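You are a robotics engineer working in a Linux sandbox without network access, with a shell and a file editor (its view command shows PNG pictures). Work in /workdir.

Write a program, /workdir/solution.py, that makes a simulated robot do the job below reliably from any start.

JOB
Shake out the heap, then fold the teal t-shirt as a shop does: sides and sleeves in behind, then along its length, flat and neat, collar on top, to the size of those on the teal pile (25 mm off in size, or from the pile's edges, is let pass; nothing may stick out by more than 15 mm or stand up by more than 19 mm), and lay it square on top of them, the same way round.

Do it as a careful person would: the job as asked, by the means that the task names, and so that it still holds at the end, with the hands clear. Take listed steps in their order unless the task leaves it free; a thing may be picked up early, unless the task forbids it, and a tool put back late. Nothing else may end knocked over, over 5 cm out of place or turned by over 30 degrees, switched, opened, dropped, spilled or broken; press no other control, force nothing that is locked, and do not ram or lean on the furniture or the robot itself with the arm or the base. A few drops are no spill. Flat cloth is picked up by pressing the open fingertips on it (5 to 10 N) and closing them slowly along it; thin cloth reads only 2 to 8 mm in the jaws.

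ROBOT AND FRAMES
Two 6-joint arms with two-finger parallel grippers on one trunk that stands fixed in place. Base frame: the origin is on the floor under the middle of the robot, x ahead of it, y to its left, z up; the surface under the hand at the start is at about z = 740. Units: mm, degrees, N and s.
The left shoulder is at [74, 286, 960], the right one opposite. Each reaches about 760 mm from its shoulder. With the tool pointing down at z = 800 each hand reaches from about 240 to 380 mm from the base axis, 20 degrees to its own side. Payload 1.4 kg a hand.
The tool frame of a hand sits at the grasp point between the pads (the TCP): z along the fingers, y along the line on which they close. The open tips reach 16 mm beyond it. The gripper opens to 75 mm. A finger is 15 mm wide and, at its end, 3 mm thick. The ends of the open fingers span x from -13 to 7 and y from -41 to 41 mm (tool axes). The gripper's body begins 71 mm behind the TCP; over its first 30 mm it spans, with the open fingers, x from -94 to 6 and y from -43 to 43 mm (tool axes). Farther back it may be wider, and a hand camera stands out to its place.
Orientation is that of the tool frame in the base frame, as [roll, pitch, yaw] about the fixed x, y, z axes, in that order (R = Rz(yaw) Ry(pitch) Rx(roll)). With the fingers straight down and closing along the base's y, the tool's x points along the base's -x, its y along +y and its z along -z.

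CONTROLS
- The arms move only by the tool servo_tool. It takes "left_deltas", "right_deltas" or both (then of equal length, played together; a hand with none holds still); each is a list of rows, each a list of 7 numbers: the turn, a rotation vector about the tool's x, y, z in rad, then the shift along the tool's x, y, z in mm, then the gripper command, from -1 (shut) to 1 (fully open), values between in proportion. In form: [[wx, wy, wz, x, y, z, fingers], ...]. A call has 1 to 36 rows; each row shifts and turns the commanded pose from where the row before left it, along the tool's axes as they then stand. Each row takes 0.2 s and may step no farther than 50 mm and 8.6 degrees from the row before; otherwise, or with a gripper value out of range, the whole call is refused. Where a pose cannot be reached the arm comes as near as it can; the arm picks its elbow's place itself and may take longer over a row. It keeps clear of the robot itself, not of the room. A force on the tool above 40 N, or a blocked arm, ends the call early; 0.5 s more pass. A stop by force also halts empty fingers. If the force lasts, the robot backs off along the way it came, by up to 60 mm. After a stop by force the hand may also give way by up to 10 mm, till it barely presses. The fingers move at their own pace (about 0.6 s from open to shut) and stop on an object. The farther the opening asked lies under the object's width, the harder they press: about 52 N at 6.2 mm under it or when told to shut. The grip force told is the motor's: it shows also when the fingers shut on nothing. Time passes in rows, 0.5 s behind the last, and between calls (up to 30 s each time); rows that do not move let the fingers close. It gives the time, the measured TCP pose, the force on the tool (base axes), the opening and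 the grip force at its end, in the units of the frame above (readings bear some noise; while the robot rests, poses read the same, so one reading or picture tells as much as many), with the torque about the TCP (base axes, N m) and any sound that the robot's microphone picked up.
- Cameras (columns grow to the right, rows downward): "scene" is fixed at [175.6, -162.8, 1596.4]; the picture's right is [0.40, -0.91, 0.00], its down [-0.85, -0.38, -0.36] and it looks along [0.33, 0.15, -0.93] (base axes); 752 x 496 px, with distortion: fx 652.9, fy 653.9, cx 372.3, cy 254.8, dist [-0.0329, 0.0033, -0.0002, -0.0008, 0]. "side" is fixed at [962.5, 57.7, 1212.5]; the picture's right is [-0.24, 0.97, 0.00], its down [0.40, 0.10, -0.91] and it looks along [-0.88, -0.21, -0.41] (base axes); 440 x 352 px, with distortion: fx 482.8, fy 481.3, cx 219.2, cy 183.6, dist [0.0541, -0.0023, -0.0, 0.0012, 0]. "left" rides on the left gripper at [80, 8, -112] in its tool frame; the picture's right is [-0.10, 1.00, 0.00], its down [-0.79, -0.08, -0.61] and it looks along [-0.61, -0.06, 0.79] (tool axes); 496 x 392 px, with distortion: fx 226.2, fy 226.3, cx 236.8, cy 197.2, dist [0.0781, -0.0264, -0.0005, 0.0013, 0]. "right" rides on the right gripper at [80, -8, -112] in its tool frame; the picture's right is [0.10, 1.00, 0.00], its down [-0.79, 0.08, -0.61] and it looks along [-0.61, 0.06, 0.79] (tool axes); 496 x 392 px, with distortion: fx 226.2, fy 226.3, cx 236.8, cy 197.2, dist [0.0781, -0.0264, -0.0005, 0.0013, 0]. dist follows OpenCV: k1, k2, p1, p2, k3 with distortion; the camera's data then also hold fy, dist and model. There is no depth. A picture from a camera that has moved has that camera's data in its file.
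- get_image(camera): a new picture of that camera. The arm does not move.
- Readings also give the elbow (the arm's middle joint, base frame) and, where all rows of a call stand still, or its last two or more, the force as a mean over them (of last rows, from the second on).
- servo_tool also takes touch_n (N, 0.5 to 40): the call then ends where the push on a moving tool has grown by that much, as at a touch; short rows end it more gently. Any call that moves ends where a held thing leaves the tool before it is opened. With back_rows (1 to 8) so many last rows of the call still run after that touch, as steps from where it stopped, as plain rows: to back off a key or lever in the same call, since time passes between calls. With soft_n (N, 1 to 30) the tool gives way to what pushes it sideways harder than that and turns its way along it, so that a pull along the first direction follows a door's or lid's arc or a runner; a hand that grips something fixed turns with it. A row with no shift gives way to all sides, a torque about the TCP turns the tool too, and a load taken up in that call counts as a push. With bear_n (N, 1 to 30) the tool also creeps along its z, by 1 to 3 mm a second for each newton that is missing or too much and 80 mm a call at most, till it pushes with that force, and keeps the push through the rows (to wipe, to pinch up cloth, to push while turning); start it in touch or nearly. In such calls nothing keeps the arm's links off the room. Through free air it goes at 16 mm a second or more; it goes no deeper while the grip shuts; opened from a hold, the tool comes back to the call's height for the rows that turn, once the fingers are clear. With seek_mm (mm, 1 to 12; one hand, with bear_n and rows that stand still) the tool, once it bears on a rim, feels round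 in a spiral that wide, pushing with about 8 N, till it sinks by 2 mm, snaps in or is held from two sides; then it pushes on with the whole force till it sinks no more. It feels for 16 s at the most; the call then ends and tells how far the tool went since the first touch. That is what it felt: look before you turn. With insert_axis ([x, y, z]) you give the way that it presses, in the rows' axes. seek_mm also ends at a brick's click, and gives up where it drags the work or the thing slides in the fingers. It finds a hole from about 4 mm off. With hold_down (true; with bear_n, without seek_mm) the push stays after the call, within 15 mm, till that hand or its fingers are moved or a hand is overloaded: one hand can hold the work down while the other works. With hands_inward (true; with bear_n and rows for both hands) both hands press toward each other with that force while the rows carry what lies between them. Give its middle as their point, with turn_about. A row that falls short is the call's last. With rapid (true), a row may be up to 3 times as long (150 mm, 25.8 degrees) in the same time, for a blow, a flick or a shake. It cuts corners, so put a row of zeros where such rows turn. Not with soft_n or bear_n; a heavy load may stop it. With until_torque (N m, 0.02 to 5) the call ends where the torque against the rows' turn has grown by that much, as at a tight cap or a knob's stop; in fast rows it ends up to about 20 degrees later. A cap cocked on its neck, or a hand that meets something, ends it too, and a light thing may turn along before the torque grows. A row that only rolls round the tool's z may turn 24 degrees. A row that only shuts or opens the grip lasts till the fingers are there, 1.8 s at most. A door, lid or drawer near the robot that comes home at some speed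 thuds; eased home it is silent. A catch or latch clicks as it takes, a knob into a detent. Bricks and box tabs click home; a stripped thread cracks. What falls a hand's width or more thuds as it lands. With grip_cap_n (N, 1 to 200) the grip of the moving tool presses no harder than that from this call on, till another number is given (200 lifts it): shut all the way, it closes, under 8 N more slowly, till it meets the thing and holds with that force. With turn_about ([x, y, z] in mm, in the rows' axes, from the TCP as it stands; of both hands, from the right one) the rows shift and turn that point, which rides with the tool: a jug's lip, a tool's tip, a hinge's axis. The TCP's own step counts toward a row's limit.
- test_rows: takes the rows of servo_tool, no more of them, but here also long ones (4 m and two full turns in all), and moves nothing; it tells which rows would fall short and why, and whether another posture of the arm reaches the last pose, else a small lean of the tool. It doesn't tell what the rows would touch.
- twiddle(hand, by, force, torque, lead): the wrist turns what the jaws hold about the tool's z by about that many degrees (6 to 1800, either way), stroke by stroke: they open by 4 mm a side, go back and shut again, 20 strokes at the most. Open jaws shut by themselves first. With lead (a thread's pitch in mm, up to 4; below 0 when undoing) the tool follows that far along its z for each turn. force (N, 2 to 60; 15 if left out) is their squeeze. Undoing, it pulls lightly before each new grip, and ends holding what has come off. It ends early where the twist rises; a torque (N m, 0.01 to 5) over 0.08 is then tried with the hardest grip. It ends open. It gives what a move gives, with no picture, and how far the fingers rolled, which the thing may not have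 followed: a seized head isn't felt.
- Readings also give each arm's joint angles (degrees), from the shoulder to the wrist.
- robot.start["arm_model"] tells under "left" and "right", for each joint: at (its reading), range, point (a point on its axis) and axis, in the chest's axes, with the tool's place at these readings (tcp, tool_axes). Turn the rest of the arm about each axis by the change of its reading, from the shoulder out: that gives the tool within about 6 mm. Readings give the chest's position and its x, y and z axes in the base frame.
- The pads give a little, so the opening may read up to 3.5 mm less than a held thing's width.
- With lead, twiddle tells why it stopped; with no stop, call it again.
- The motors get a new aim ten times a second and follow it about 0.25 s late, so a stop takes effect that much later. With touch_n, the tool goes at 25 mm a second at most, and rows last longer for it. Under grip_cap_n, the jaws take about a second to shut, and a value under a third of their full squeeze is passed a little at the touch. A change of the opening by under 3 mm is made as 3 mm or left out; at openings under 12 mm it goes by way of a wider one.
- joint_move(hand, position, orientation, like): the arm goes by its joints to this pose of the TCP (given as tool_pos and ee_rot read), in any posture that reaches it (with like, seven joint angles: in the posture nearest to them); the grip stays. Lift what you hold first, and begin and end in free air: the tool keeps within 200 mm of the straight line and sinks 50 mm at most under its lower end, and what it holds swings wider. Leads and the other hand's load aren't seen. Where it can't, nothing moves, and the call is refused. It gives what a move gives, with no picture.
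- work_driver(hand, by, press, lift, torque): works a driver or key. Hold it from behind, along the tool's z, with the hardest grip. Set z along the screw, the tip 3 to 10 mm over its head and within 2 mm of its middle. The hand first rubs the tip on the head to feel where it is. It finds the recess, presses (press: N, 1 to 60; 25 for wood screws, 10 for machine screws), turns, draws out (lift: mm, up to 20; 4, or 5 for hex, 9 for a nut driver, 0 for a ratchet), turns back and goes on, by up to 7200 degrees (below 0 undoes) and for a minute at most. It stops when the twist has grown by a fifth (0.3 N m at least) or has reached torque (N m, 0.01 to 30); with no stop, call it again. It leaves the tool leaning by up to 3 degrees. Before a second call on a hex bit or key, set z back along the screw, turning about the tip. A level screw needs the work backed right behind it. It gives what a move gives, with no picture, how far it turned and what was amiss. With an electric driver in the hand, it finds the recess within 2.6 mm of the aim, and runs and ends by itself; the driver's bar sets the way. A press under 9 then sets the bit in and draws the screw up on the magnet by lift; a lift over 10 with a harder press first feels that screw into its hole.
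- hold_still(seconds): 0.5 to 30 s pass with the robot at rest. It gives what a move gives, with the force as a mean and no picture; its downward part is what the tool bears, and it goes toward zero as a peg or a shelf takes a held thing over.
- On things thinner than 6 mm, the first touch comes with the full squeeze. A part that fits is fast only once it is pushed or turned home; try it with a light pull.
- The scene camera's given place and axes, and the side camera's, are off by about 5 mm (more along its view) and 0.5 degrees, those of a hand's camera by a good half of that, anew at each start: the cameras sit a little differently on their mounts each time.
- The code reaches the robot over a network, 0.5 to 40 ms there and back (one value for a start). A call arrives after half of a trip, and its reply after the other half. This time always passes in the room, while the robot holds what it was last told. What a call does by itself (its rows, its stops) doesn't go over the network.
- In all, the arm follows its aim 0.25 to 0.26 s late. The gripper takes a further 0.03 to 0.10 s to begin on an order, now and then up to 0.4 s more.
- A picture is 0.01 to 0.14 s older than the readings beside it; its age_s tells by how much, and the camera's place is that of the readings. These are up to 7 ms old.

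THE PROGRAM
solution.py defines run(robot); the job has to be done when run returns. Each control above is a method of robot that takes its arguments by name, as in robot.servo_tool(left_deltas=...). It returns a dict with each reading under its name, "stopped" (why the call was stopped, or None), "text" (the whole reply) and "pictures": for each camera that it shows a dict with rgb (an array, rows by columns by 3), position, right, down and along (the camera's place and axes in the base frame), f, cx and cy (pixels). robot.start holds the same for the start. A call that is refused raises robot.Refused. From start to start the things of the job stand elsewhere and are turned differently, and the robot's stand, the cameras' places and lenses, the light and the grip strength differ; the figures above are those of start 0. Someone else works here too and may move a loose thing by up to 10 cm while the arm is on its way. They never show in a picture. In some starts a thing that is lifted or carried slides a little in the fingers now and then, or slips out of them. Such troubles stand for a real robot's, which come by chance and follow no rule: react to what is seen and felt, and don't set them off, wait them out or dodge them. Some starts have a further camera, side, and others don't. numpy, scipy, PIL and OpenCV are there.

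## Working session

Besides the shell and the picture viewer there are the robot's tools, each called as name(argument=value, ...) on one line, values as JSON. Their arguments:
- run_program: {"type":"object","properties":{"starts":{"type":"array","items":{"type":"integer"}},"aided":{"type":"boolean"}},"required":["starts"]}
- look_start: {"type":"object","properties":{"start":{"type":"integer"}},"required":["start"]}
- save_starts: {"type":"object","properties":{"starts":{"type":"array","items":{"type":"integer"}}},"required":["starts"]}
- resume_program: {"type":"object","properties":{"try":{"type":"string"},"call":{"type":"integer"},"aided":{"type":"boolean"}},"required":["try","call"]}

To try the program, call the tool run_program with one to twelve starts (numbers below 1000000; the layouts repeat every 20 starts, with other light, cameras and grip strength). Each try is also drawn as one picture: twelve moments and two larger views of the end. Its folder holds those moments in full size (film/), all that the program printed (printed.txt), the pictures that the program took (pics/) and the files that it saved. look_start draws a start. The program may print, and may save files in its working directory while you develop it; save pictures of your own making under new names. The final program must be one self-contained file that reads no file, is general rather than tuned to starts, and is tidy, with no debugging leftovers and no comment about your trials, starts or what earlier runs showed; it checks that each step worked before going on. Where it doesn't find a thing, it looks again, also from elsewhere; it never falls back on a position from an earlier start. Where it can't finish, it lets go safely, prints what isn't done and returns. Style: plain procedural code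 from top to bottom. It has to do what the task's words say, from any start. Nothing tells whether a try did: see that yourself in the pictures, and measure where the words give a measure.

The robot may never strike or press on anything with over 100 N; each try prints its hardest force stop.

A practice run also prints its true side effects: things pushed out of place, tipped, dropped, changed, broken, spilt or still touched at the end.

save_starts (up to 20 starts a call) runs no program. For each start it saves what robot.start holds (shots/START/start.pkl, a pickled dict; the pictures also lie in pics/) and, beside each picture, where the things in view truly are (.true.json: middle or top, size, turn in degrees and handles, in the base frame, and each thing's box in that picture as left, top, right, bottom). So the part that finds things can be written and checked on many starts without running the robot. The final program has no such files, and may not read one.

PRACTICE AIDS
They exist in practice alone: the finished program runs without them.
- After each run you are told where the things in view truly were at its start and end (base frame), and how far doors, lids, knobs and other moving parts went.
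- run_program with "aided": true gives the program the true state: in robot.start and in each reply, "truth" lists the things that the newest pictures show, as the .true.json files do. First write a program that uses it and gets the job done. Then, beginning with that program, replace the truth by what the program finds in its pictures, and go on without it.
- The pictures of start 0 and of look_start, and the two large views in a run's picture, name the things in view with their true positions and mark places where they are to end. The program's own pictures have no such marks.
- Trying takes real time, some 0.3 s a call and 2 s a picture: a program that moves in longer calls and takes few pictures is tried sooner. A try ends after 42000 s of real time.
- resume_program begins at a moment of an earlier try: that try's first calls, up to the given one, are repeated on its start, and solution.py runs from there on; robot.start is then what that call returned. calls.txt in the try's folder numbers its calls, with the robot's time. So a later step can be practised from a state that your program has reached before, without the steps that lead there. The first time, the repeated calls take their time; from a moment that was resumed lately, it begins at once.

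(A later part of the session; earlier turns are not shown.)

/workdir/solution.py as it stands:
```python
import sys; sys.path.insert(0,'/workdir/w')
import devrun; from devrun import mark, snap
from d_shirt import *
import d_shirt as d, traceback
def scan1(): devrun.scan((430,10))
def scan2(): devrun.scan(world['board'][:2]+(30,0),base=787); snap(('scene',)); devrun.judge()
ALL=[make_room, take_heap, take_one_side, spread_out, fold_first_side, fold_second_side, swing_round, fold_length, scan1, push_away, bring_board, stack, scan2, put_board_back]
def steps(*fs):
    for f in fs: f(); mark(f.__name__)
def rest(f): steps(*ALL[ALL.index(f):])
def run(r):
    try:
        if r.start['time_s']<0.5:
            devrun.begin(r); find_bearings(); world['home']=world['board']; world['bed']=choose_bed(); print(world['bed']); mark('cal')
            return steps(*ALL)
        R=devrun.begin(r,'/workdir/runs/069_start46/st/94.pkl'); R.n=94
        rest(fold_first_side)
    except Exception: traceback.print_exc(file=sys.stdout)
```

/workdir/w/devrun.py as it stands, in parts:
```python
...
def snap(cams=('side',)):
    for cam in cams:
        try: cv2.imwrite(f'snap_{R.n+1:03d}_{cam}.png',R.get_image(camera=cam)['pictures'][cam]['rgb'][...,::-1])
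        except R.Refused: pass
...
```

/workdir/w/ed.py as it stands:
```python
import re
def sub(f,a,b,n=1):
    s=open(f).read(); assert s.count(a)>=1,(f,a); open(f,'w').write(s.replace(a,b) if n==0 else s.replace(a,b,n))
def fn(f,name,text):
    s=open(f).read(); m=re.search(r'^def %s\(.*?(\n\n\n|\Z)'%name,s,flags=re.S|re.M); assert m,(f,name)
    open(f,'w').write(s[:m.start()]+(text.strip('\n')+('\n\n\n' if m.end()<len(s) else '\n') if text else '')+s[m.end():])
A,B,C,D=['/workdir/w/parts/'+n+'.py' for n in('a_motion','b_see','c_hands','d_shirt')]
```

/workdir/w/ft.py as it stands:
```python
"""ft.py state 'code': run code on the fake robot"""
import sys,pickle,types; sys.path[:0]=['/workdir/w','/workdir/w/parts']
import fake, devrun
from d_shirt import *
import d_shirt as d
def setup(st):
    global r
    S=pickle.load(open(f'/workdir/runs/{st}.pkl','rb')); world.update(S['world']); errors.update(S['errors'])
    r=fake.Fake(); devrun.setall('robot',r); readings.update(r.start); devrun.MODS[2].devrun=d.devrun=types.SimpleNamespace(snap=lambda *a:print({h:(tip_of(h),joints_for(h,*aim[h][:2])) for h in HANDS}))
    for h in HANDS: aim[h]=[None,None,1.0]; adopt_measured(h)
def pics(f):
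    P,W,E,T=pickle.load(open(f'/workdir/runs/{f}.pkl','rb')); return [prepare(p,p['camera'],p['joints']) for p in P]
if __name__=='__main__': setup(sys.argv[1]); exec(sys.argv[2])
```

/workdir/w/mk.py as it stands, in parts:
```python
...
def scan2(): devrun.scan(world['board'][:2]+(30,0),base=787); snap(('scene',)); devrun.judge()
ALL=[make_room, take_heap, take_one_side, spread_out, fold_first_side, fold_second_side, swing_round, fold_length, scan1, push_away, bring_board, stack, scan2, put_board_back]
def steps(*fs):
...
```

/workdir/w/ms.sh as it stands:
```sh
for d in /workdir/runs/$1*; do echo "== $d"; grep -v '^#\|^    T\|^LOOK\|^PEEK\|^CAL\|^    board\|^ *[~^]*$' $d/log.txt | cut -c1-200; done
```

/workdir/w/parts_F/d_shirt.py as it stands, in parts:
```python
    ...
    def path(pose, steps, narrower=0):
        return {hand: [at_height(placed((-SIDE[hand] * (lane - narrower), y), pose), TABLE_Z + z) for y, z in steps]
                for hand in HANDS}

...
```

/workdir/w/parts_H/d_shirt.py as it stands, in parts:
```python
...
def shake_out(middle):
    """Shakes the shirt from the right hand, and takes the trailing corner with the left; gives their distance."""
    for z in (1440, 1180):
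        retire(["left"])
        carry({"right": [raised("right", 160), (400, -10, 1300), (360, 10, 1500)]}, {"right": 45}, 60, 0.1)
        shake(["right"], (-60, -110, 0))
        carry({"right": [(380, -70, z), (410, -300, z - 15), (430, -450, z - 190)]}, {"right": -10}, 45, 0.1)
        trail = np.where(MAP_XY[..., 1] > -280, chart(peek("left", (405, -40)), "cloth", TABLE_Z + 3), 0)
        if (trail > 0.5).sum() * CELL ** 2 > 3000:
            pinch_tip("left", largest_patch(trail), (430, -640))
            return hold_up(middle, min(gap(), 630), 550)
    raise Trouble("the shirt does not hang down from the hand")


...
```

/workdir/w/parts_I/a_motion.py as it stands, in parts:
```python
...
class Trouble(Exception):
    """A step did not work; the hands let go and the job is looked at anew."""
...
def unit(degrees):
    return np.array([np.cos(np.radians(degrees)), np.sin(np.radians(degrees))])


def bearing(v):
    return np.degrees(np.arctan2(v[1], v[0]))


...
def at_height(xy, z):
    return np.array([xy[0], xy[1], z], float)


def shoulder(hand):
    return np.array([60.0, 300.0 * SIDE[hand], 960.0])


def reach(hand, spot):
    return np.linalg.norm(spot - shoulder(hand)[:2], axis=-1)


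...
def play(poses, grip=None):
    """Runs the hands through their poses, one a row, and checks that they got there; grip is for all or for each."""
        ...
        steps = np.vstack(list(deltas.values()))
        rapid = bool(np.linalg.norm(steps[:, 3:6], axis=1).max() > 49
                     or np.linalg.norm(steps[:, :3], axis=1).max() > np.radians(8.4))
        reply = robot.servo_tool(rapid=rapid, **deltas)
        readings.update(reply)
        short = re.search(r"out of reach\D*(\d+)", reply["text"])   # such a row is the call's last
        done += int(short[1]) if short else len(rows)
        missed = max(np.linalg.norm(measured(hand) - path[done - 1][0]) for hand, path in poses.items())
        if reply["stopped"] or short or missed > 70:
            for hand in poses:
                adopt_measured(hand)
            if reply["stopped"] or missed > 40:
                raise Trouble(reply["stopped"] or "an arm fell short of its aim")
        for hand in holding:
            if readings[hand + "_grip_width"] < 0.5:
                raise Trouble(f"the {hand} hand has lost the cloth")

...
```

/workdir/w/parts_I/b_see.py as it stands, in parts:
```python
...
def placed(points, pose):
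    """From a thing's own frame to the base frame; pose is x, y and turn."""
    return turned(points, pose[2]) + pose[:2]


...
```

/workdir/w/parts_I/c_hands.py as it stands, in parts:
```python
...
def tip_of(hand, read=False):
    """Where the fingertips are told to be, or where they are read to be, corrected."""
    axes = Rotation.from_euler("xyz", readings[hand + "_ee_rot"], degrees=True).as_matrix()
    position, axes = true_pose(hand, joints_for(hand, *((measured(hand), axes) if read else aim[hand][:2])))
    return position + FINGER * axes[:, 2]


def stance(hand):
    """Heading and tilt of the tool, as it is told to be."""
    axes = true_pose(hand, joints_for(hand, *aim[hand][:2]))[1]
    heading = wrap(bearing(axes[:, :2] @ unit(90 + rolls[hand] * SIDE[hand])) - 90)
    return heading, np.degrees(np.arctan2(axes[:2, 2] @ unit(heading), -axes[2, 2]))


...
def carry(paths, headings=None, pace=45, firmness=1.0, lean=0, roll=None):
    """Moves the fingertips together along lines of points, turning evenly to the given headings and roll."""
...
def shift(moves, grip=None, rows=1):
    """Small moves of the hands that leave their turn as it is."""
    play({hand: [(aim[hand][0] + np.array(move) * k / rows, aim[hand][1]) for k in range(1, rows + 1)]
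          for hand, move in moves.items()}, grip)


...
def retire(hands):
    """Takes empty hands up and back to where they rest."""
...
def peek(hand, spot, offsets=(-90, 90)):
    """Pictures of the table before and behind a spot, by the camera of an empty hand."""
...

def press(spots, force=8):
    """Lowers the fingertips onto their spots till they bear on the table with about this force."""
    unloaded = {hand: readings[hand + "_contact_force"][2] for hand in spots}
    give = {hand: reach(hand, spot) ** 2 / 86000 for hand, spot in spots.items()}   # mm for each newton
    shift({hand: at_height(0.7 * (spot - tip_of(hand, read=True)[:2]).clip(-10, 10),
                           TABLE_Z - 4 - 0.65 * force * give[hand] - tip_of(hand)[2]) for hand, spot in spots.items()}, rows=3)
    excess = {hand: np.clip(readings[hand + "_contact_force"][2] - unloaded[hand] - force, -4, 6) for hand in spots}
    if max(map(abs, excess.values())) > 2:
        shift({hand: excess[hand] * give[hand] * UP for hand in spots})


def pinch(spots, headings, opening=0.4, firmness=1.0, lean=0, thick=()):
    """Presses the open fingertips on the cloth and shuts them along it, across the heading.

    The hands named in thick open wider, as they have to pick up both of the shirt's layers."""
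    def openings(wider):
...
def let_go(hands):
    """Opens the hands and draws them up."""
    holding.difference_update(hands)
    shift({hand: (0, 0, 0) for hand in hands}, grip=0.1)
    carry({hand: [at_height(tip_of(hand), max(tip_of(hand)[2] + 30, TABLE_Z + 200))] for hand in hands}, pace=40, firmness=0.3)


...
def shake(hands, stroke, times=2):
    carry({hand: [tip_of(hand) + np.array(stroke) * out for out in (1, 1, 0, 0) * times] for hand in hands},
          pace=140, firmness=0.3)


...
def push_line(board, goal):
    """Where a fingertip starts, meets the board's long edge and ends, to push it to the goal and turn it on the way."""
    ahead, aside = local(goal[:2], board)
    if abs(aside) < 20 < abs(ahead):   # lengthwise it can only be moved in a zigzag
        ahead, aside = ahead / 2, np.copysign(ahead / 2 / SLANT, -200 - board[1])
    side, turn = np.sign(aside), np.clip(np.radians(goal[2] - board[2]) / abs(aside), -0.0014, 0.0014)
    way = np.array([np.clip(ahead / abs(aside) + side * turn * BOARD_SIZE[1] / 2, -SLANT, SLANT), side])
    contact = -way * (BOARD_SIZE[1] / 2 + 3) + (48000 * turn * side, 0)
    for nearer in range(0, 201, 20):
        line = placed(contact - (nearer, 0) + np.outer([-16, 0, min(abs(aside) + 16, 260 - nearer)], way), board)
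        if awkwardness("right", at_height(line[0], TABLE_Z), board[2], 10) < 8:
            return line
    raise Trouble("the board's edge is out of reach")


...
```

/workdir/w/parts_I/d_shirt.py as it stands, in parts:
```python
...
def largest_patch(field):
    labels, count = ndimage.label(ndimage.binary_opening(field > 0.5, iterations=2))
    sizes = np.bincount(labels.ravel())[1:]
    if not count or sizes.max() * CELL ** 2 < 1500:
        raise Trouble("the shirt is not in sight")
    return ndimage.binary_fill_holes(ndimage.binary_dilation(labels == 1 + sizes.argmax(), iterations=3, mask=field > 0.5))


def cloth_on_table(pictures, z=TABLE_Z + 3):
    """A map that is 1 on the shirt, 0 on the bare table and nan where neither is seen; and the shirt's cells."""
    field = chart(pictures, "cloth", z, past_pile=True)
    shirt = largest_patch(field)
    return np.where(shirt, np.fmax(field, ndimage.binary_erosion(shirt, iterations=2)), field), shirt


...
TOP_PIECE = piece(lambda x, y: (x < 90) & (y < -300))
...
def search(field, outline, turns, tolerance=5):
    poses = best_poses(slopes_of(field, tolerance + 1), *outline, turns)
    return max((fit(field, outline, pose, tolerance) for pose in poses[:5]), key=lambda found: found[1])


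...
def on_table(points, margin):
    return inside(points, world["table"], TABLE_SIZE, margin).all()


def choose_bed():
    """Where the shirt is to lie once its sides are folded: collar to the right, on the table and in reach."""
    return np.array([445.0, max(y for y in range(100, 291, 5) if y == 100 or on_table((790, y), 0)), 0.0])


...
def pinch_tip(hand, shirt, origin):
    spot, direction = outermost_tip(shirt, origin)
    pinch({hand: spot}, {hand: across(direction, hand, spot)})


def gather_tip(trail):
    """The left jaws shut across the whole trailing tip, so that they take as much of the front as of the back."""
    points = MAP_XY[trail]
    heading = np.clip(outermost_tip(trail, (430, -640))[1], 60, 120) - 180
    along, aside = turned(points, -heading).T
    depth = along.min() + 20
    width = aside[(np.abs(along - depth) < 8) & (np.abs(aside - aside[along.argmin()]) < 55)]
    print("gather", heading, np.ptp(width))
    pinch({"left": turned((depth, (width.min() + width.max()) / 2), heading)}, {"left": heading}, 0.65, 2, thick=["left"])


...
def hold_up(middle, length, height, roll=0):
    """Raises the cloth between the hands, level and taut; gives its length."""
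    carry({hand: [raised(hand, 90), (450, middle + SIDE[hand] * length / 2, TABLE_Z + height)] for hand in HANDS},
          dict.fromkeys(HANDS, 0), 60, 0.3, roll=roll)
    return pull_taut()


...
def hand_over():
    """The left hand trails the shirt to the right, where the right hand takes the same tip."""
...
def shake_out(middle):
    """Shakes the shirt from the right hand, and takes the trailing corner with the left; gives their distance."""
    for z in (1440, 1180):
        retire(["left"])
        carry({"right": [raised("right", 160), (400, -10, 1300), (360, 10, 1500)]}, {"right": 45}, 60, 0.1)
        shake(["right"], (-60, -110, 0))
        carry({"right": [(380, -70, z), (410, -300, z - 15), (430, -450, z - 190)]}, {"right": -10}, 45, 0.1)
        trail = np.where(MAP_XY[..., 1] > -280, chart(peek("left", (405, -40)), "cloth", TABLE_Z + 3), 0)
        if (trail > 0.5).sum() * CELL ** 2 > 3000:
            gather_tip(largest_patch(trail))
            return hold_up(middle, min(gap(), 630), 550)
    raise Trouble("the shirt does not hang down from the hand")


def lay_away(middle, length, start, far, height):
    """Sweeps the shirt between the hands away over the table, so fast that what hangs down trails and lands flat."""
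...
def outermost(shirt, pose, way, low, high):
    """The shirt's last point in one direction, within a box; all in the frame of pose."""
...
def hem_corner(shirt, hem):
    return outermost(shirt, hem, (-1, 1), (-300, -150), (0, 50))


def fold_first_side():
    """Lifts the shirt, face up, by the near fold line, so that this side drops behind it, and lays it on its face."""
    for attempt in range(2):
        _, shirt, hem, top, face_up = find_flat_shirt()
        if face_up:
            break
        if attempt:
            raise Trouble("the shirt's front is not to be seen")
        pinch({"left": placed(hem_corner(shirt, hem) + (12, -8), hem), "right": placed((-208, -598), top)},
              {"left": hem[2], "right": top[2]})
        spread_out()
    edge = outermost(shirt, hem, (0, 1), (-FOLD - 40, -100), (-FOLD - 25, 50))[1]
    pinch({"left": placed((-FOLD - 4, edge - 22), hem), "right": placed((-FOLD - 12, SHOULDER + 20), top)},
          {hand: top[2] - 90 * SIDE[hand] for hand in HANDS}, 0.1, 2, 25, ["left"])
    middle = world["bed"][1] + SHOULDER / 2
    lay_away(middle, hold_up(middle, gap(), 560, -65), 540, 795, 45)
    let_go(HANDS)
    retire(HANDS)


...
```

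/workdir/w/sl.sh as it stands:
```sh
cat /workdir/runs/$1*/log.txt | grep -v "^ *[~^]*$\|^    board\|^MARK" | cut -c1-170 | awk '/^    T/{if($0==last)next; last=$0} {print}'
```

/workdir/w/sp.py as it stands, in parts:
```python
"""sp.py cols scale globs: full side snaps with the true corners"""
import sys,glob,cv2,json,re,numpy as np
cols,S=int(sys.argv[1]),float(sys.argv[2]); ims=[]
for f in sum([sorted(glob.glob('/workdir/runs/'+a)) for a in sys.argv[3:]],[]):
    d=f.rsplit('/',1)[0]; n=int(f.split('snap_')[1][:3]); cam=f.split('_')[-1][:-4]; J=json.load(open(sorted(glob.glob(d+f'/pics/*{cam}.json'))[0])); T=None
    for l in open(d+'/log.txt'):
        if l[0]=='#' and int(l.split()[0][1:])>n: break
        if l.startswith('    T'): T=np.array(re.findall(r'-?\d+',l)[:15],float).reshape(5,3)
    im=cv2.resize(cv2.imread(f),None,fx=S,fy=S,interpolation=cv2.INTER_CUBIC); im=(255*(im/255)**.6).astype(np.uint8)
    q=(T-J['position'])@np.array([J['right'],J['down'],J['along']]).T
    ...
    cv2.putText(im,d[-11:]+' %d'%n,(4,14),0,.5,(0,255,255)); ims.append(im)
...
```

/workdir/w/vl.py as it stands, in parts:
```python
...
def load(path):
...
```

View /workdir/w/o.png

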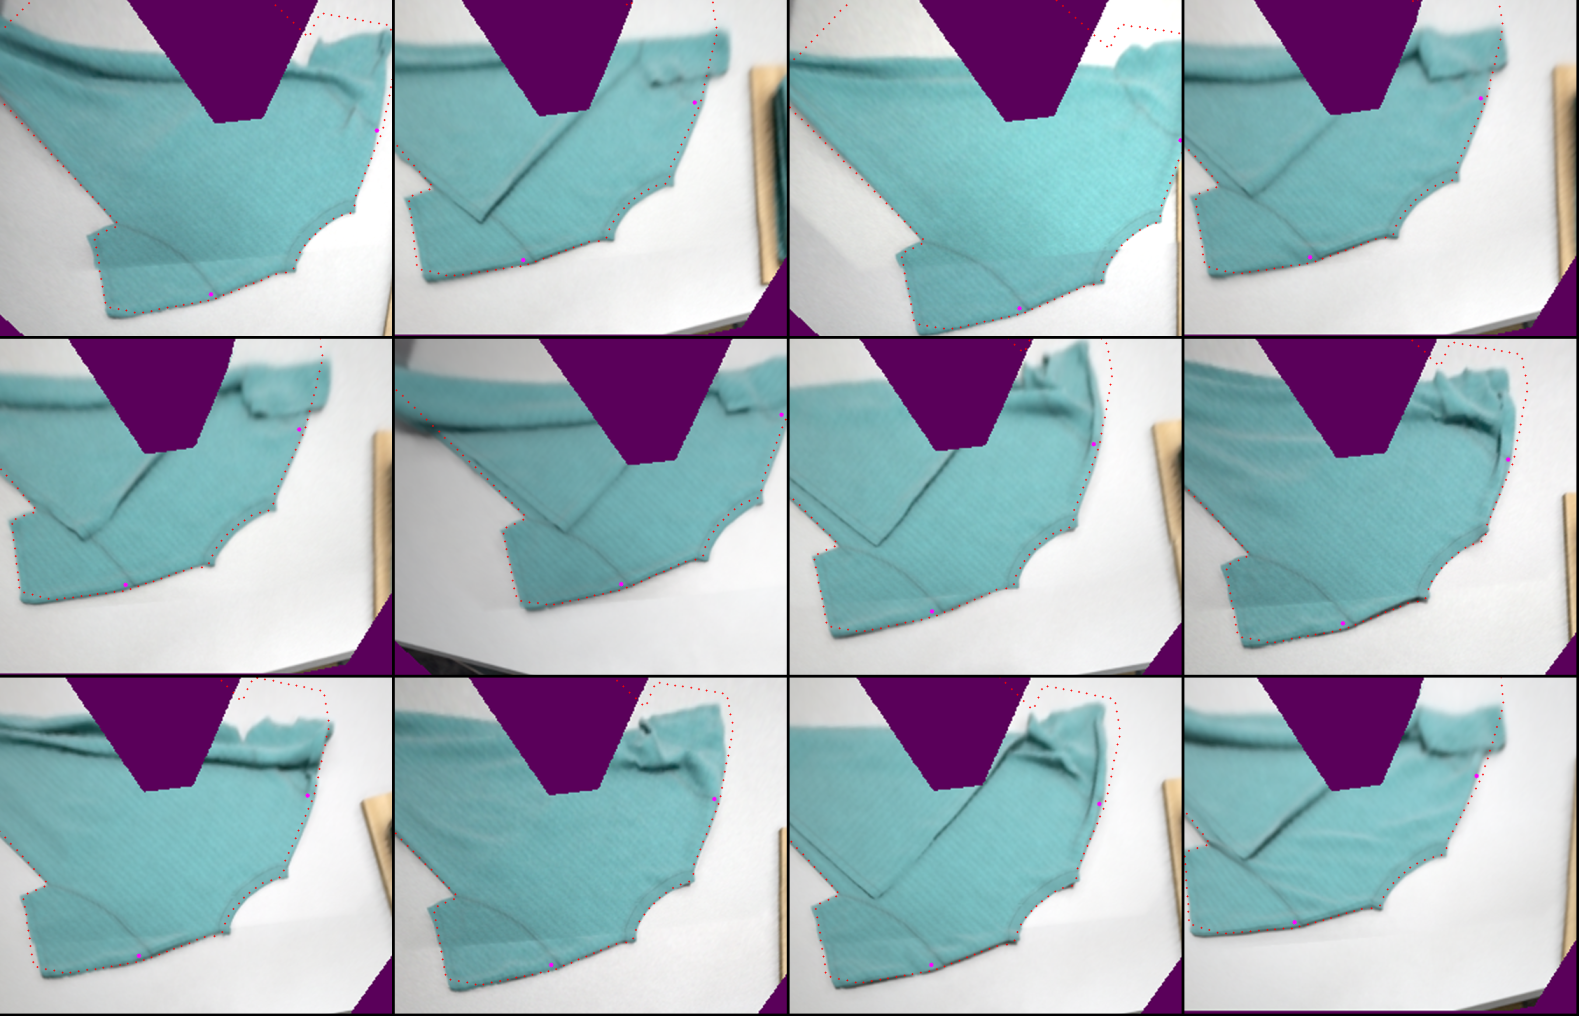

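```bash
cd /workdir; python3 - <<'EOF'
import sys; sys.path.insert(0,'w')
from ed import *
fn(D,'gather_tip','')
sub(D,'gather_tip(largest_patch(trail))','pinch_tip("left", largest_patch(trail), (430, -640))')
sub(A,'missed > 70','missed > 100')
fn(C,'press','''
def press(spots, force=8):
    """Lowers the fingertips onto their spots till they bear on the table with about this force."""
    unloaded, give, paths = {}, {}, {}
    for hand, spot in spots.items():
        unloaded[hand] = readings[hand + "_contact_force"][2]
        # mm for each newton: the soft arm gives way upward and outward
        give[hand] = at_height(0.55 * unit(bearing(spot - shoulder(hand)[:2])), 1) * reach(hand, spot) ** 2 / 100000
        touch = aim[hand][0] + at_height(0.7 * (spot - tip_of(hand, read=True)[:2]).clip(-10, 10), TABLE_Z - 4 - tip_of(hand)[2])
        paths[hand] = [(place, aim[hand][1]) for place in ((aim[hand][0] + touch) / 2, touch, touch - 0.65 * force * give[hand])]
    play(paths)
    excess = {hand: np.clip(readings[hand + "_contact_force"][2] - unloaded[hand] - force, -4, 6) for hand in spots}
    if max(map(abs, excess.values())) > 2:
        shift({hand: excess[hand] * give[hand] for hand in spots})
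''')
sub(C,'''    side, turn = np.sign(aside), np.clip(np.radians(goal[2] - board[2]) / abs(aside), -0.0014, 0.0014)
''','''    side, turn = np.sign(aside), np.clip(np.radians(goal[2] - board[2]) / abs(aside), -0.0022, 0.0022)
''')
sub(C,'(48000 * turn * side, 0)','(BOARD_SIZE[1] / 2 * turn * aside / np.expm1(abs(aside) / 215), 0)')
fn(D,'take_one_side','''
def take_shoulders():
    """Regrips till the hands hold a sleeve and the opposite corner, lays the chest out, and takes it by the shoulders."""
    middle = max(y for y in range(-200, 31, 5) if on_table((740, y + 375), 0))
    for attempt in range(10):
        if "right" not in holding:
            hand_over()
        length = shake_out(middle)
        print("diagonal", length)
        if length < 700:   # not yet a sleeve and the opposite corner
            let_go(["left" if length > 600 and attempt % 3 < 2 else "right"])
            continue
        shake(HANDS, (-130, 0, 0))
        lay_away(middle, length, 490, 725, 75)
        let_go(["right"])
        pose, share = search(cloth_on_table(peek("right", (400, middle - 90)))[0], TOP_PIECE, range(-63, -26, 3), 14)
        print("sleeve", pose, share)
        if share > 0.55:
            let_go(["left"])
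            retire(HANDS)
            pinch({hand: placed((-208 * SIDE[hand], -598), pose) for hand in HANDS}, dict.fromkeys(HANDS, pose[2]))
            return
    raise Trouble("the shirt would not open")


def take_one_side():
    """Shakes the shirt by its shoulders, so that front and back hang true, and takes the hem below the right hand."""
    middle = world["bed"][1] - 230
    length = hold_up(middle, 370, 690)
    print("shoulders", length)
    shake(HANDS, (-110, 0, 0))
    devrun.snap()
    lay_away(middle, length, 660, 820, 280)
    devrun.snap()
    carry({hand: [at_height(tip_of(hand), TABLE_Z + 100)] for hand in HANDS}, pace=60, firmness=0.3)
    let_go(["left"])
    carry({"right": [(740, -340, TABLE_Z + 130)]}, firmness=0.3)
    _, shirt = cloth_on_table(peek("left", (400, middle - 130)))
    corner = outermost(shirt, np.array([400, middle, 0]), (-1, -1), (-200, -330), (200, 0))
    print("corner", corner)
    pinch({"left": corner + (8, 12)}, {"left": -90})
    spread_out(20)
''')
fn(D,'spread_out','''
def spread_out(roll):
    """Shakes the shirt by a shoulder and a corner of the hem, and lays it out."""
    middle = world["bed"][1] - 305
    length = hold_up(middle, 550, 630, roll)
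    print("side", length)
    shake(HANDS, (-130, 0, 0))
    devrun.snap()
    lay_away(middle, length, 595, 820, 110)
    let_go(HANDS)
    retire(HANDS)
''')
sub(D,'''              {"left": hem[2], "right": top[2]})
        spread_out()''','''              {"left": hem[2] - 90, "right": top[2] + 90}, 0.2, 2, 25)
        spread_out(-65)''')
sub(D,'hem_corner(shirt, hem) + (12, -8), hem), "right": placed((-208, -598), top)}','hem_corner(shirt, hem) + (2, -16), hem), "right": placed((-212, -590), top)}')
EOF
sed -i 's/take_one_side, spread_out,/take_shoulders, take_one_side,/' w/mk.py
cat > /tmp/t4.py <<'EOF'
d.devrun.keep=lambda *a:0; d.devrun.snap=lambda *a:print('   ',*[(tip_of(h),np.array(stance(h))) for h in HANDS])
pi=d.pinch
def pin(*a,**k): pi(*a,**k); print('pinch'); d.devrun.snap()
d.pinch=pin
for f in '037_start25/look_076 066_start40/look_076 066_start53/look_089 069_start46/look_078 072_start92/look_087'.split():
    print('=====',f)
    W,E=pickle.load(open(f'runs/{f}.pkl','rb'))[1:3]; world.update(W); errors.update(E); holding.clear(); holding.update(HANDS); world['bed']=choose_bed()
    d.peek=lambda *a:pics(f); d.pull_taut=lambda:gap(); d.shake_out=lambda m:hold_up(m,630,550)*0+701; la=lay_away; d.lay_away=lambda m,l,*a:la(m,min(l,615),*a)
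    take_shoulders()
    d.pull_taut=lambda:gap()+45; om=d.outermost; d.outermost=lambda s,p,*a:p[:2]+(-30,-231)
    take_one_side(); d.outermost=om
W,E=pickle.load(open(f'runs/069_start46/look_101.pkl','rb'))[1:3]; world.update(W); errors.update(E)
d.look=lambda *a:pics("069_start46/look_101"); up=[False,True]; d.shows_print=lambda *a:up.pop(0); d.pull_taut=lambda:gap()
fold_first_side()
EOF
python3 w/ft.py 069_start46/st/94 "$(cat /tmp/t4.py)" 2>&1 | tail -130
```

```text
===== 037_start25/look_076
diagonal 701.0
lay 290 490 615
lay 725 75 615
sleeve [863.7 129.3 -43.7] 0.9504950495049505
pinch
    (array([ 294.1, -147.7,  711.1]), array([-43.7,  18. ])) (array([ 593.7, -444.8,  721.5]), array([-43.7,  30. ]))
shoulders 414.99999999999966
    (array([ 450.,  220., 1430.]), array([-5., 96.])) (array([ 450., -150., 1430.]), array([ 0., 99.]))
lay 290 660 414.99999999999966
lay 820 280 414.99999999999966
    (array([ 820. ,  250.5, 1020. ]), array([-5., 78.])) (array([ 820. , -180.5, 1020. ]), array([ 0., 93.]))
Traceback (most recent call last):
  File "/workdir/w/ft.py", line 13, in <module>
    if __name__=='__main__': setup(sys.argv[1]); exec(sys.argv[2])
                                                 ~~~~^^^^^^^^^^^^^
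  File "<string>", line 11, in <module>
  File "/workdir/w/parts/d_shirt.py", line 230, in take_one_side
    carry({hand: [at_height(tip_of(hand), TABLE_Z + 100)] for hand in HANDS}, pace=60, firmness=0.3)
    ~~~~~^^^^^^^^^^^^^^^^^^^^^^^^^^^^^^^^^^^^^^^^^^^^^^^^^^^^^^^^^^^^^^^^^^^^^^^^^^^^^^^^^^^^^^^^^^^
  File "/workdir/w/parts/c_hands.py", line 89, in carry
    routes[hand] = postures(hand, tips, np.linspace((first[0], rolls[hand]), last, len(tips) + 1)[1:], firmness, lean, first)
                   ~~~~~~~~^^^^^^^^^^^^^^^^^^^^^^^^^^^^^^^^^^^^^^^^^^^^^^^^^^^^^^^^^^^^^^^^^^^^^^^^^^^^^^^^^^^^^^^^^^^^^^^^^^
  File "/workdir/w/parts/c_hands.py", line 67, in postures
    raise Trouble(f"the {hand} hand cannot reach {np.round(tip)}")
a_motion.Trouble: the right hand cannot reach [ 820. -180.  840.]
```

```bash
cd /workdir; python3 - <<'EOF'
import sys; sys.path.insert(0,'w')
from ed import *
sub(D,'''    carry({hand: [at_height(tip_of(hand), TABLE_Z + 100)] for hand in HANDS}, pace=60, firmness=0.3)
    let_go(["left"])
    carry({"right": [(740, -340, TABLE_Z + 130)]}, firmness=0.3)
''','''    carry({"left": [(740, middle + 20, TABLE_Z + 130)], "right": [(760, middle - 370, TABLE_Z + 200)]}, pace=50, firmness=0.3)
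    let_go(["left"])
''')
EOF
python3 w/ft.py 069_start46/st/94 "$(cat /tmp/t4.py)" 2>&1 | tail -130
```

```text
===== 037_start25/look_076
diagonal 701.0
lay 290 490 615
lay 725 75 615
sleeve [863.7 129.3 -43.7] 0.9504950495049505
pinch
    (array([ 294.1, -147.7,  711.1]), array([-43.7,  18. ])) (array([ 593.7, -444.8,  721.5]), array([-43.7,  30. ]))
shoulders 414.99999999999966
    (array([ 450.,  220., 1430.]), array([-5., 96.])) (array([ 450., -150., 1430.]), array([ 0., 99.]))
lay 290 660 414.99999999999966
lay 820 280 414.99999999999966
    (array([ 820. ,  250.5, 1020. ]), array([-5., 78.])) (array([ 820. , -180.5, 1020. ]), array([ 0., 93.]))
corner [ 370. -196.]
pinch
    (array([ 368.9, -170.2,  705. ]), array([-90.,  33.])) (array([ 760., -335.,  940.]), array([ 0., 72.]))
side 595.0
    (array([ 450.,  235., 1370.]), array([-5., 81.])) (array([ 450., -315., 1370.]), array([ 0., 81.]))
lay 290 595 595.0
lay 820 110 595.0
===== 066_start40/look_076
diagonal 701.0
lay 290 490 615
lay 725 75 615
sleeve [975.3 138.6 -43.4] 0.9801980198019802
pinch
    (array([ 407.8, -145.9,  718. ]), array([-43.4,  30. ])) (array([ 711.5, -438. ,  727.5]), array([-33.4,  48. ]))
shoulders 414.9999999999999
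    (array([ 450.,  190., 1430.]), array([-5., 96.])) (array([ 450., -180., 1430.]), array([ 0., 96.]))
lay 290 660 414.9999999999999
lay 820 280 414.9999999999999
    (array([ 820. ,  220.5, 1020. ]), array([ 0., 87.])) (array([ 820. , -210.5, 1020. ]), array([ 0., 90.]))
corner [ 370. -226.]
pinch
    (array([ 372.9, -205.6,  716.8]), array([-85.,  36.])) (array([ 760., -365.,  940.]), array([ 0., 69.]))
side 594.9999999999999
    (array([ 450.,  205., 1370.]), array([-5., 84.])) (array([ 450., -345., 1370.]), array([ 0., 84.]))
lay 290 595 594.9999999999999
lay 820 110 594.9999999999999
===== 066_start53/look_089
diagonal 701.0
lay 290 490 615
lay 725 75 615
sleeve [929.7 281.6 -44.1] 0.9108910891089109
pinch
    (array([358.5,   2.7, 720.5]), array([-44.1,   6. ])) (array([ 650. , -292.7,  714.1]), array([-39.1,  39. ]))
shoulders 414.9999999999997
    (array([ 450.,  245., 1430.]), array([-5., 96.])) (array([ 450., -125., 1430.]), array([ 0., 99.]))
lay 290 660 414.9999999999997
lay 820 280 414.9999999999997
    (array([ 820. ,  275.5, 1020. ]), array([ 5., 87.])) (array([ 820. , -155.5, 1020. ]), array([ 0., 90.]))
corner [ 370. -171.]
pinch
    (array([ 373.3, -152.2,  719.6]), array([-90.,  33.])) (array([ 760., -310.,  940.]), array([ 0., 69.]))
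side 594.9999999999995
    (array([ 450.,  260., 1370.]), array([-5., 84.])) (array([ 450., -290., 1370.]), array([ 0., 81.]))
lay 290 595 594.9999999999995
lay 820 110 594.9999999999995
===== 069_start46/look_078
diagonal 701.0
lay 290 490 615
lay 725 75 615
sleeve [905.5 252.8 -44.5] 0.900990099009901
pinch
    (array([332.4, -21.1, 719.5]), array([-44.5,   3. ])) (array([ 625.4, -319.2,  718.3]), array([-44.5,  36. ]))
shoulders 415.0000000000002
    (array([ 450.,  245., 1430.]), array([-5., 96.])) (array([ 450., -125., 1430.]), array([-0., 99.]))
lay 290 660 415.0000000000002
lay 820 280 415.0000000000002
    (array([ 820. ,  275.5, 1020. ]), array([ 5., 81.])) (array([ 820. , -155.5, 1020. ]), array([ 5., 90.]))
corner [ 370. -171.]
pinch
    (array([ 370.6, -148.1,  711.6]), array([-90.,  30.])) (array([ 760., -310.,  940.]), array([ 5., 69.]))
side 594.9999999999994
    (array([ 450.,  260., 1370.]), array([-5., 81.])) (array([ 450., -290., 1370.]), array([ 0., 81.]))
lay 290 595 594.9999999999994
lay 820 110 594.9999999999994
===== 072_start92/look_087
diagonal 701.0
lay 290 490 615
lay 725 75 615
sleeve [1010.6  267.1  -51.1] 0.9801980198019802
pinch
    (array([407.4,  58.6, 720.2]), array([-51.1,   3. ])) (array([ 668.6, -270.4,  723.9]), array([-41.1,  48. ]))
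shoulders 415.0000000000001
    (array([ 450.,  245., 1430.]), array([-5., 96.])) (array([ 450., -125., 1430.]), array([-5., 99.]))
lay 290 660 415.0000000000001
lay 820 280 415.0000000000001
    (array([ 820. ,  275.5, 1020. ]), array([ 0., 81.])) (array([ 820. , -155.5, 1020. ]), array([10., 99.]))
corner [ 370. -171.]
pinch
    (array([ 370.8, -148.7,  712.8]), array([-90.,  30.])) (array([ 760., -310.,  940.]), array([10., 75.]))
side 594.9999999999995
    (array([ 450.,  260., 1370.]), array([-5., 81.])) (array([ 450., -290., 1370.]), array([ 0., 81.]))
lay 290 595 594.9999999999995
lay 820 110 594.9999999999995
inspect [675.1 249.2   1. ] 0.9322033898305084 [661.3 253.3   3.1] 0.9111111111111111
pinch
    (array([447.6, 224.9, 721. ]), array([-89.,  24.])) (array([ 473.9, -346.5,  721.6]), array([93.1, 24. ]))
side 549.9999999999989
    (array([ 450.,  260., 1370.]), array([-10.,  78.])) (array([ 450., -290., 1370.]), array([ 5., 78.]))
lay 290 595 549.9999999999989
lay 820 110 549.9999999999989
inspect [675.1 249.2   1. ] 0.9322033898305084 [661.3 253.3   3.1] 0.9111111111111111
pinch
    (array([522.2, 224. , 716.6]), array([-86.9,  24. ])) (array([ 535.2, -369.8,  719.6]), array([83.1, 27. ]))
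lay 290 540 593.9572006910607
lay 795 45 593.9572006910607
```

```bash
cd /workdir; python3 w/mk.py 069_start46 94 'rest(fold_first_side)'
```

```text
(no output)
```

run_program(starts=[81,32], aided=true)

```text
start 81: the program ran to its end; ended at 334 s after 230 calls; force stops 0; side effects: shirt board was pushed out of place; shop shirt is still touched; picture: runs/073_start81/film.png
truly, at the start (base frame, mm): teal t-shirt middle [451.0, -127.0, 784.0], its own corners (two of the hem, then the upper outer ends) [[447.0, -221.0, 744.0], [434.0, -114.0, 742.0], [566.0, -222.0, 752.0], [383.0, -187.0, 741.0]], the middle of its top edge [497.0, -22.0, 745.0], 12% lying open; folded teal t-shirt middle [357.0, -501.0, 777.0], turned -97.0 degrees; folded teal t-shirt middle [362.0, -507.0, 758.0], turned -100.0 degrees; shirt board middle [364.0, -506.0, 744.0], turned -99.0 degrees
truly, at the end (base frame, mm): teal t-shirt middle [681.0, -53.0, 768.0], its own corners (two of the hem, then the upper outer ends) [[511.0, 332.0, 741.0], [407.0, -105.0, 742.0], [806.0, -279.0, 809.0], [736.0, 53.0, 753.0]], the middle of its top edge [679.0, -179.0, 792.0], 52% lying open
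truly, parts that move: smoked cupboard door turns from 0 (shut) to 110 (open) degrees: 0 at the start, 0 to 0 on the way, 0 at the end

start 32: the program ran to its end; ended at 142 s after 101 calls; force stops 0; side effects: shirt board was pushed out of place; shop shirt is still touched; picture: runs/073_start32/film.png
truly, at the start (base frame, mm): teal t-shirt middle [468.0, 49.0, 784.0], its own corners (two of the hem, then the upper outer ends) [[500.0, -40.0, 744.0], [448.0, 55.0, 742.0], [610.0, 3.0, 752.0], [428.0, -33.0, 741.0]], the middle of its top edge [472.0, 163.0, 745.0], 12% lying open
truly, at the end (base frame, mm): teal t-shirt middle [749.0, -40.0, 783.0], its own corners (two of the hem, then the upper outer ends) [[723.0, 328.0, 746.0], [668.0, 50.0, 780.0], [760.0, -355.0, 903.0], [711.0, 74.0, 749.0]], the middle of its top edge [687.0, -167.0, 779.0], 27% lying open; folded teal t-shirt middle [530.0, -587.0, 777.0], turned -82.0 degrees; folded teal t-shirt middle [537.0, -592.0, 758.0], turned -85.0 degrees; shirt board middle [538.0, -591.0, 744.0], turned -84.0 degrees
```

```bash
cd /workdir; sh w/ms.sh 073; sh w/sl.sh 073_start32 | awk '/^sleeve/{p=1} p' | head -50; python3 w/sp.py 3 1 '073_start32/snap*'
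```

```text
== /workdir/runs/073_start32
[445. 290.   0.]
MARK cal 22 09:08:06
room [ 518.1 -604.2    0. ] 652.9311333213469
board [ 545.7 -381.9   13.3] goal [ 518.1 -604.2    0. ]
MARK make_room 34 09:08:35
MARK take_heap 47 09:09:22
diagonal 768.268692202618
lay 290 490 768.268692202618
lay 725 75 768.268692202618
sleeve [1140.2  184.4  -63. ] 0.7029702970297029
MARK take_shoulders 85 09:17:44
shoulders 439.3989249866926
lay 290 660 439.3989249866926
lay 820 280 439.3989249866926
Traceback (most recent call last):
  File "solution.py", line 15, in run
    return steps(*ALL)
  File "solution.py", line 9, in steps
    for f in fs: f(); mark(f.__name__)
  File "/workdir/w/parts/d_shirt.py", line 233, in take_one_side
    corner = outermost(shirt, np.array([400, middle, 0]), (-1, -1), (-200, -330), (200, 0))
  File "/workdir/w/parts/d_shirt.py", line 258, in outermost
    raise Trouble("the shirt does not lie spread out")
a_motion.Trouble: the shirt does not lie spread out
== /workdir/runs/073_start81
[445. 290.   0.]
MARK cal 22 09:08:11
room [ 383.1 -600.4    0. ] 563.2681829020802
board [ 363.4 -506.4   -8.6] goal [ 383.1 -600.4    0. ]
MARK make_room 34 09:08:38
MARK take_heap 46 09:09:26
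diagonal 699.8251644303546
diagonal 680.9624816790412
diagonal 679.7300608477559
diagonal 764.3307511041832
lay 290 490 764.3307511041832
lay 725 75 764.3307511041832
sleeve [937.  226.1 -38. ] 0.3465346534653465
diagonal 755.9194381748154
lay 290 490 755.9194381748154
lay 725 75 755.9194381748154
sleeve [907.2 170.5 -47.2] 0.8712871287128713
MARK take_shoulders 215 09:47:09
shoulders 414.6548159287548
lay 290 660 414.6548159287548
lay 820 280 414.6548159287548
corner [  10.7 -184.3]
Traceback (most recent call last):
  File "solution.py", line 15, in run
    return steps(*ALL)
  File "solution.py", line 9, in steps
    for f in fs: f(); mark(f.__name__)
  File "/workdir/w/parts/d_shirt.py", line 235, in take_one_side
    pinch({"left": corner + (8, 12)}, {"left": -90})
  File "/workdir/w/parts/c_hands.py", line 159, in pinch
    hover(spots, headings, openings(0), firmness, lean)
  File "/workdir/w/parts/c_hands.py", line 131, in hover
    routes[hand] = postures(hand, tips, [(headings[hand], roll)] * 4, firmness, lean)
  File "/workdir/w/parts/c_hands.py", line 67, in postures
    raise Trouble(f"the {hand} hand cannot reach {np.round(tip)}")
a_motion.Trouble: the left hand cannot reach [  19. -172.  910.]
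sleeve [1140.2  184.4  -63. ] 0.7029702970297029
#78 10r 106.7s 1  |l 712,419,838 e0,-4,3 F-2,-0,-0 w41.7
#79 3r 108.0s 4  |l 711,421,951 e1,-2,-9 F4,0,0 w41.7
#80 2r 110.2s 8R  |l 336,262,1114 e2,0,3 F2,-0,2 w41.7 |r 341,-300,1112 e4,0,0 F1,1,1 w0.0
#81 2r 112.2s 7R  |l 515,91,835 e4,-2,9 F0,-0,0 w52.6 |r 696,-266,825 e2,-1,10 F0,-0,1 w52.8
#82 3r 113.1s 2  |l 514,90,783 e3,-2,9 F0,-0,1 w52.6 |r 695,-264,769 e0,2,6 F-0,0,0 w52.8
#83 9r 114.3s 3  |l 513,91,763 e10,-6,24 F1,-2,8 w52.6 |r 705,-264,752 e22,3,32 F3,2,6 w52.8
#84 7r 115.0s 1  |l 512,92,763 e11,-6,26 F-2,0,9 w52.6 |r 706,-264,751 e29,3,41 F3,2,6 w52.6
#85 75r 120.5s 1  |l 523,92,764 e21,-6,27 F-1,1,8 w3.2 |r 706,-265,750 e29,2,40 F1,1,5 w5.2
    T [[725, 434, 751], [514, 118, 760], [712, -326, 742], [512, 253, 741]] neck [554, -109, 742] open 0.4 top 779.0
#86 44r 124.4s 15R  |l 423,244,1438 e-0,-2,-8 F-0,0,-3 w3.2 |r 445,-126,1408 e3,2,-7 F2,2,3 w5.1
    T [[436, 322, 996], [429, 239, 1408], [445, -171, 1410], [413, 191, 1278]] neck [396, 62, 1361] open 0.16 top 1453.0
#87 8r 125.3s 1  |l 427,263,1437 e4,-6,-10 F2,-2,3 w3.2 |r 445,-145,1410 e2,5,-4 F1,4,3 w5.1
#88 7r 126.0s 1  |l 429,277,1434 e5,-12,-13 F-1,-1,-3 w3.2 |r 446,-157,1409 e4,13,-5 F-2,3,-3 w5.2
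#89 12r 127.3s 1  |l 427,282,1435 e3,-19,-11 F0,-4,-1 w3.2 |r 447,-163,1406 e4,19,-8 F1,5,2 w4.2
shoulders 439.3989249866926
#90 33r 130.0s 8R  |l 428,281,1437 e4,-20,-9 F1,-3,0 w3.2 |r 447,-164,1403 e5,18,-11 F-1,3,-5 w4.2
    T [[491, 280, 987], [433, 278, 1407], [441, -201, 1397], [416, 254, 1270]] neck [407, 56, 1411] open 0.14 top 1454.0
lay 290 660 439.3989249866926
lay 820 280 439.3989249866926
#92 19r 131.7s 5  |l 261,287,1409 e-7,-11,-1 F-1,-2,0 w3.2 |r 288,-159,1386 e4,17,-4 F1,1,-2 w4.2
    T [[164, 289, 983], [253, 285, 1385], [281, -197, 1373], [218, 258, 1254]] neck [235, 58, 1387] open 0.12 top 1429.0
#93 34r 134.6s 11R  |l 793,270,1029 e-3,-15,-8 F-7,-0,-3 w3.2 |r 813,-154,998 e-3,11,-10 F-7,-1,-0 w4.2
    T [[637, 409, 743], [786, 266, 969], [826, -198, 985], [752, 254, 832]] neck [775, 52, 971] open 0.22 top 1020.0
#95 23r 136.4s 6R  |l 721,73,898 e1,-2,8 F4,-1,1 w3.2 |r 750,-306,919 e-2,2,-16 F8,-0,-1 w4.2
    T [[723, 331, 746], [715, 77, 870], [761, -355, 902], [711, 80, 750]] neck [699, -120, 843] open 0.26 top 938.0
#96 9r 137.4s 1  |l 721,73,897 e1,-2,7 F0,-0,-0 w41.2
#97 7r 138.3s 2  |l 720,76,946 e0,1,-14 F2,-1,-1 w41.2
    T [[723, 328, 746], [668, 50, 780], [760, -355, 903], [711, 74, 749]] neck [687, -168, 779] open 0.27 top 939.0
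#98 18r 140.9s 10R  |l 122,-76,1010 e-1,-3,-2 F0,-2,1 w0.0
    T [[723, 328, 746], [668, 50, 780], [760, -355, 903], [711, 74, 749]] neck [686, -167, 779] open 0.27 top 938.0
#100 10r 142.3s 4R  |l 323,-84,1027 e-0,1,5 F-1,4,-2 w0.0
    T [[723, 328, 746], [668, 50, 780], [760, -355, 903], [711, 74, 749]] neck [687, -168, 779] open 0.27 top 938.0
PEEK 101
Traceback (most recent call last):
  File "solution.py", line 15, in run
    return steps(*ALL)
  File "solution.py", line 9, in steps
    for f in fs: f(); mark(f.__name__)
  File "/workdir/w/parts/d_shirt.py", line 233, in take_one_side
    corner = outermost(shirt, np.array([400, middle, 0]), (-1, -1), (-200, -330), (200, 0))
  File "/workdir/w/parts/d_shirt.py", line 258, in outermost
    raise Trouble("the shirt does not lie spread out")
a_motion.Trouble: the shirt does not lie spread out
```

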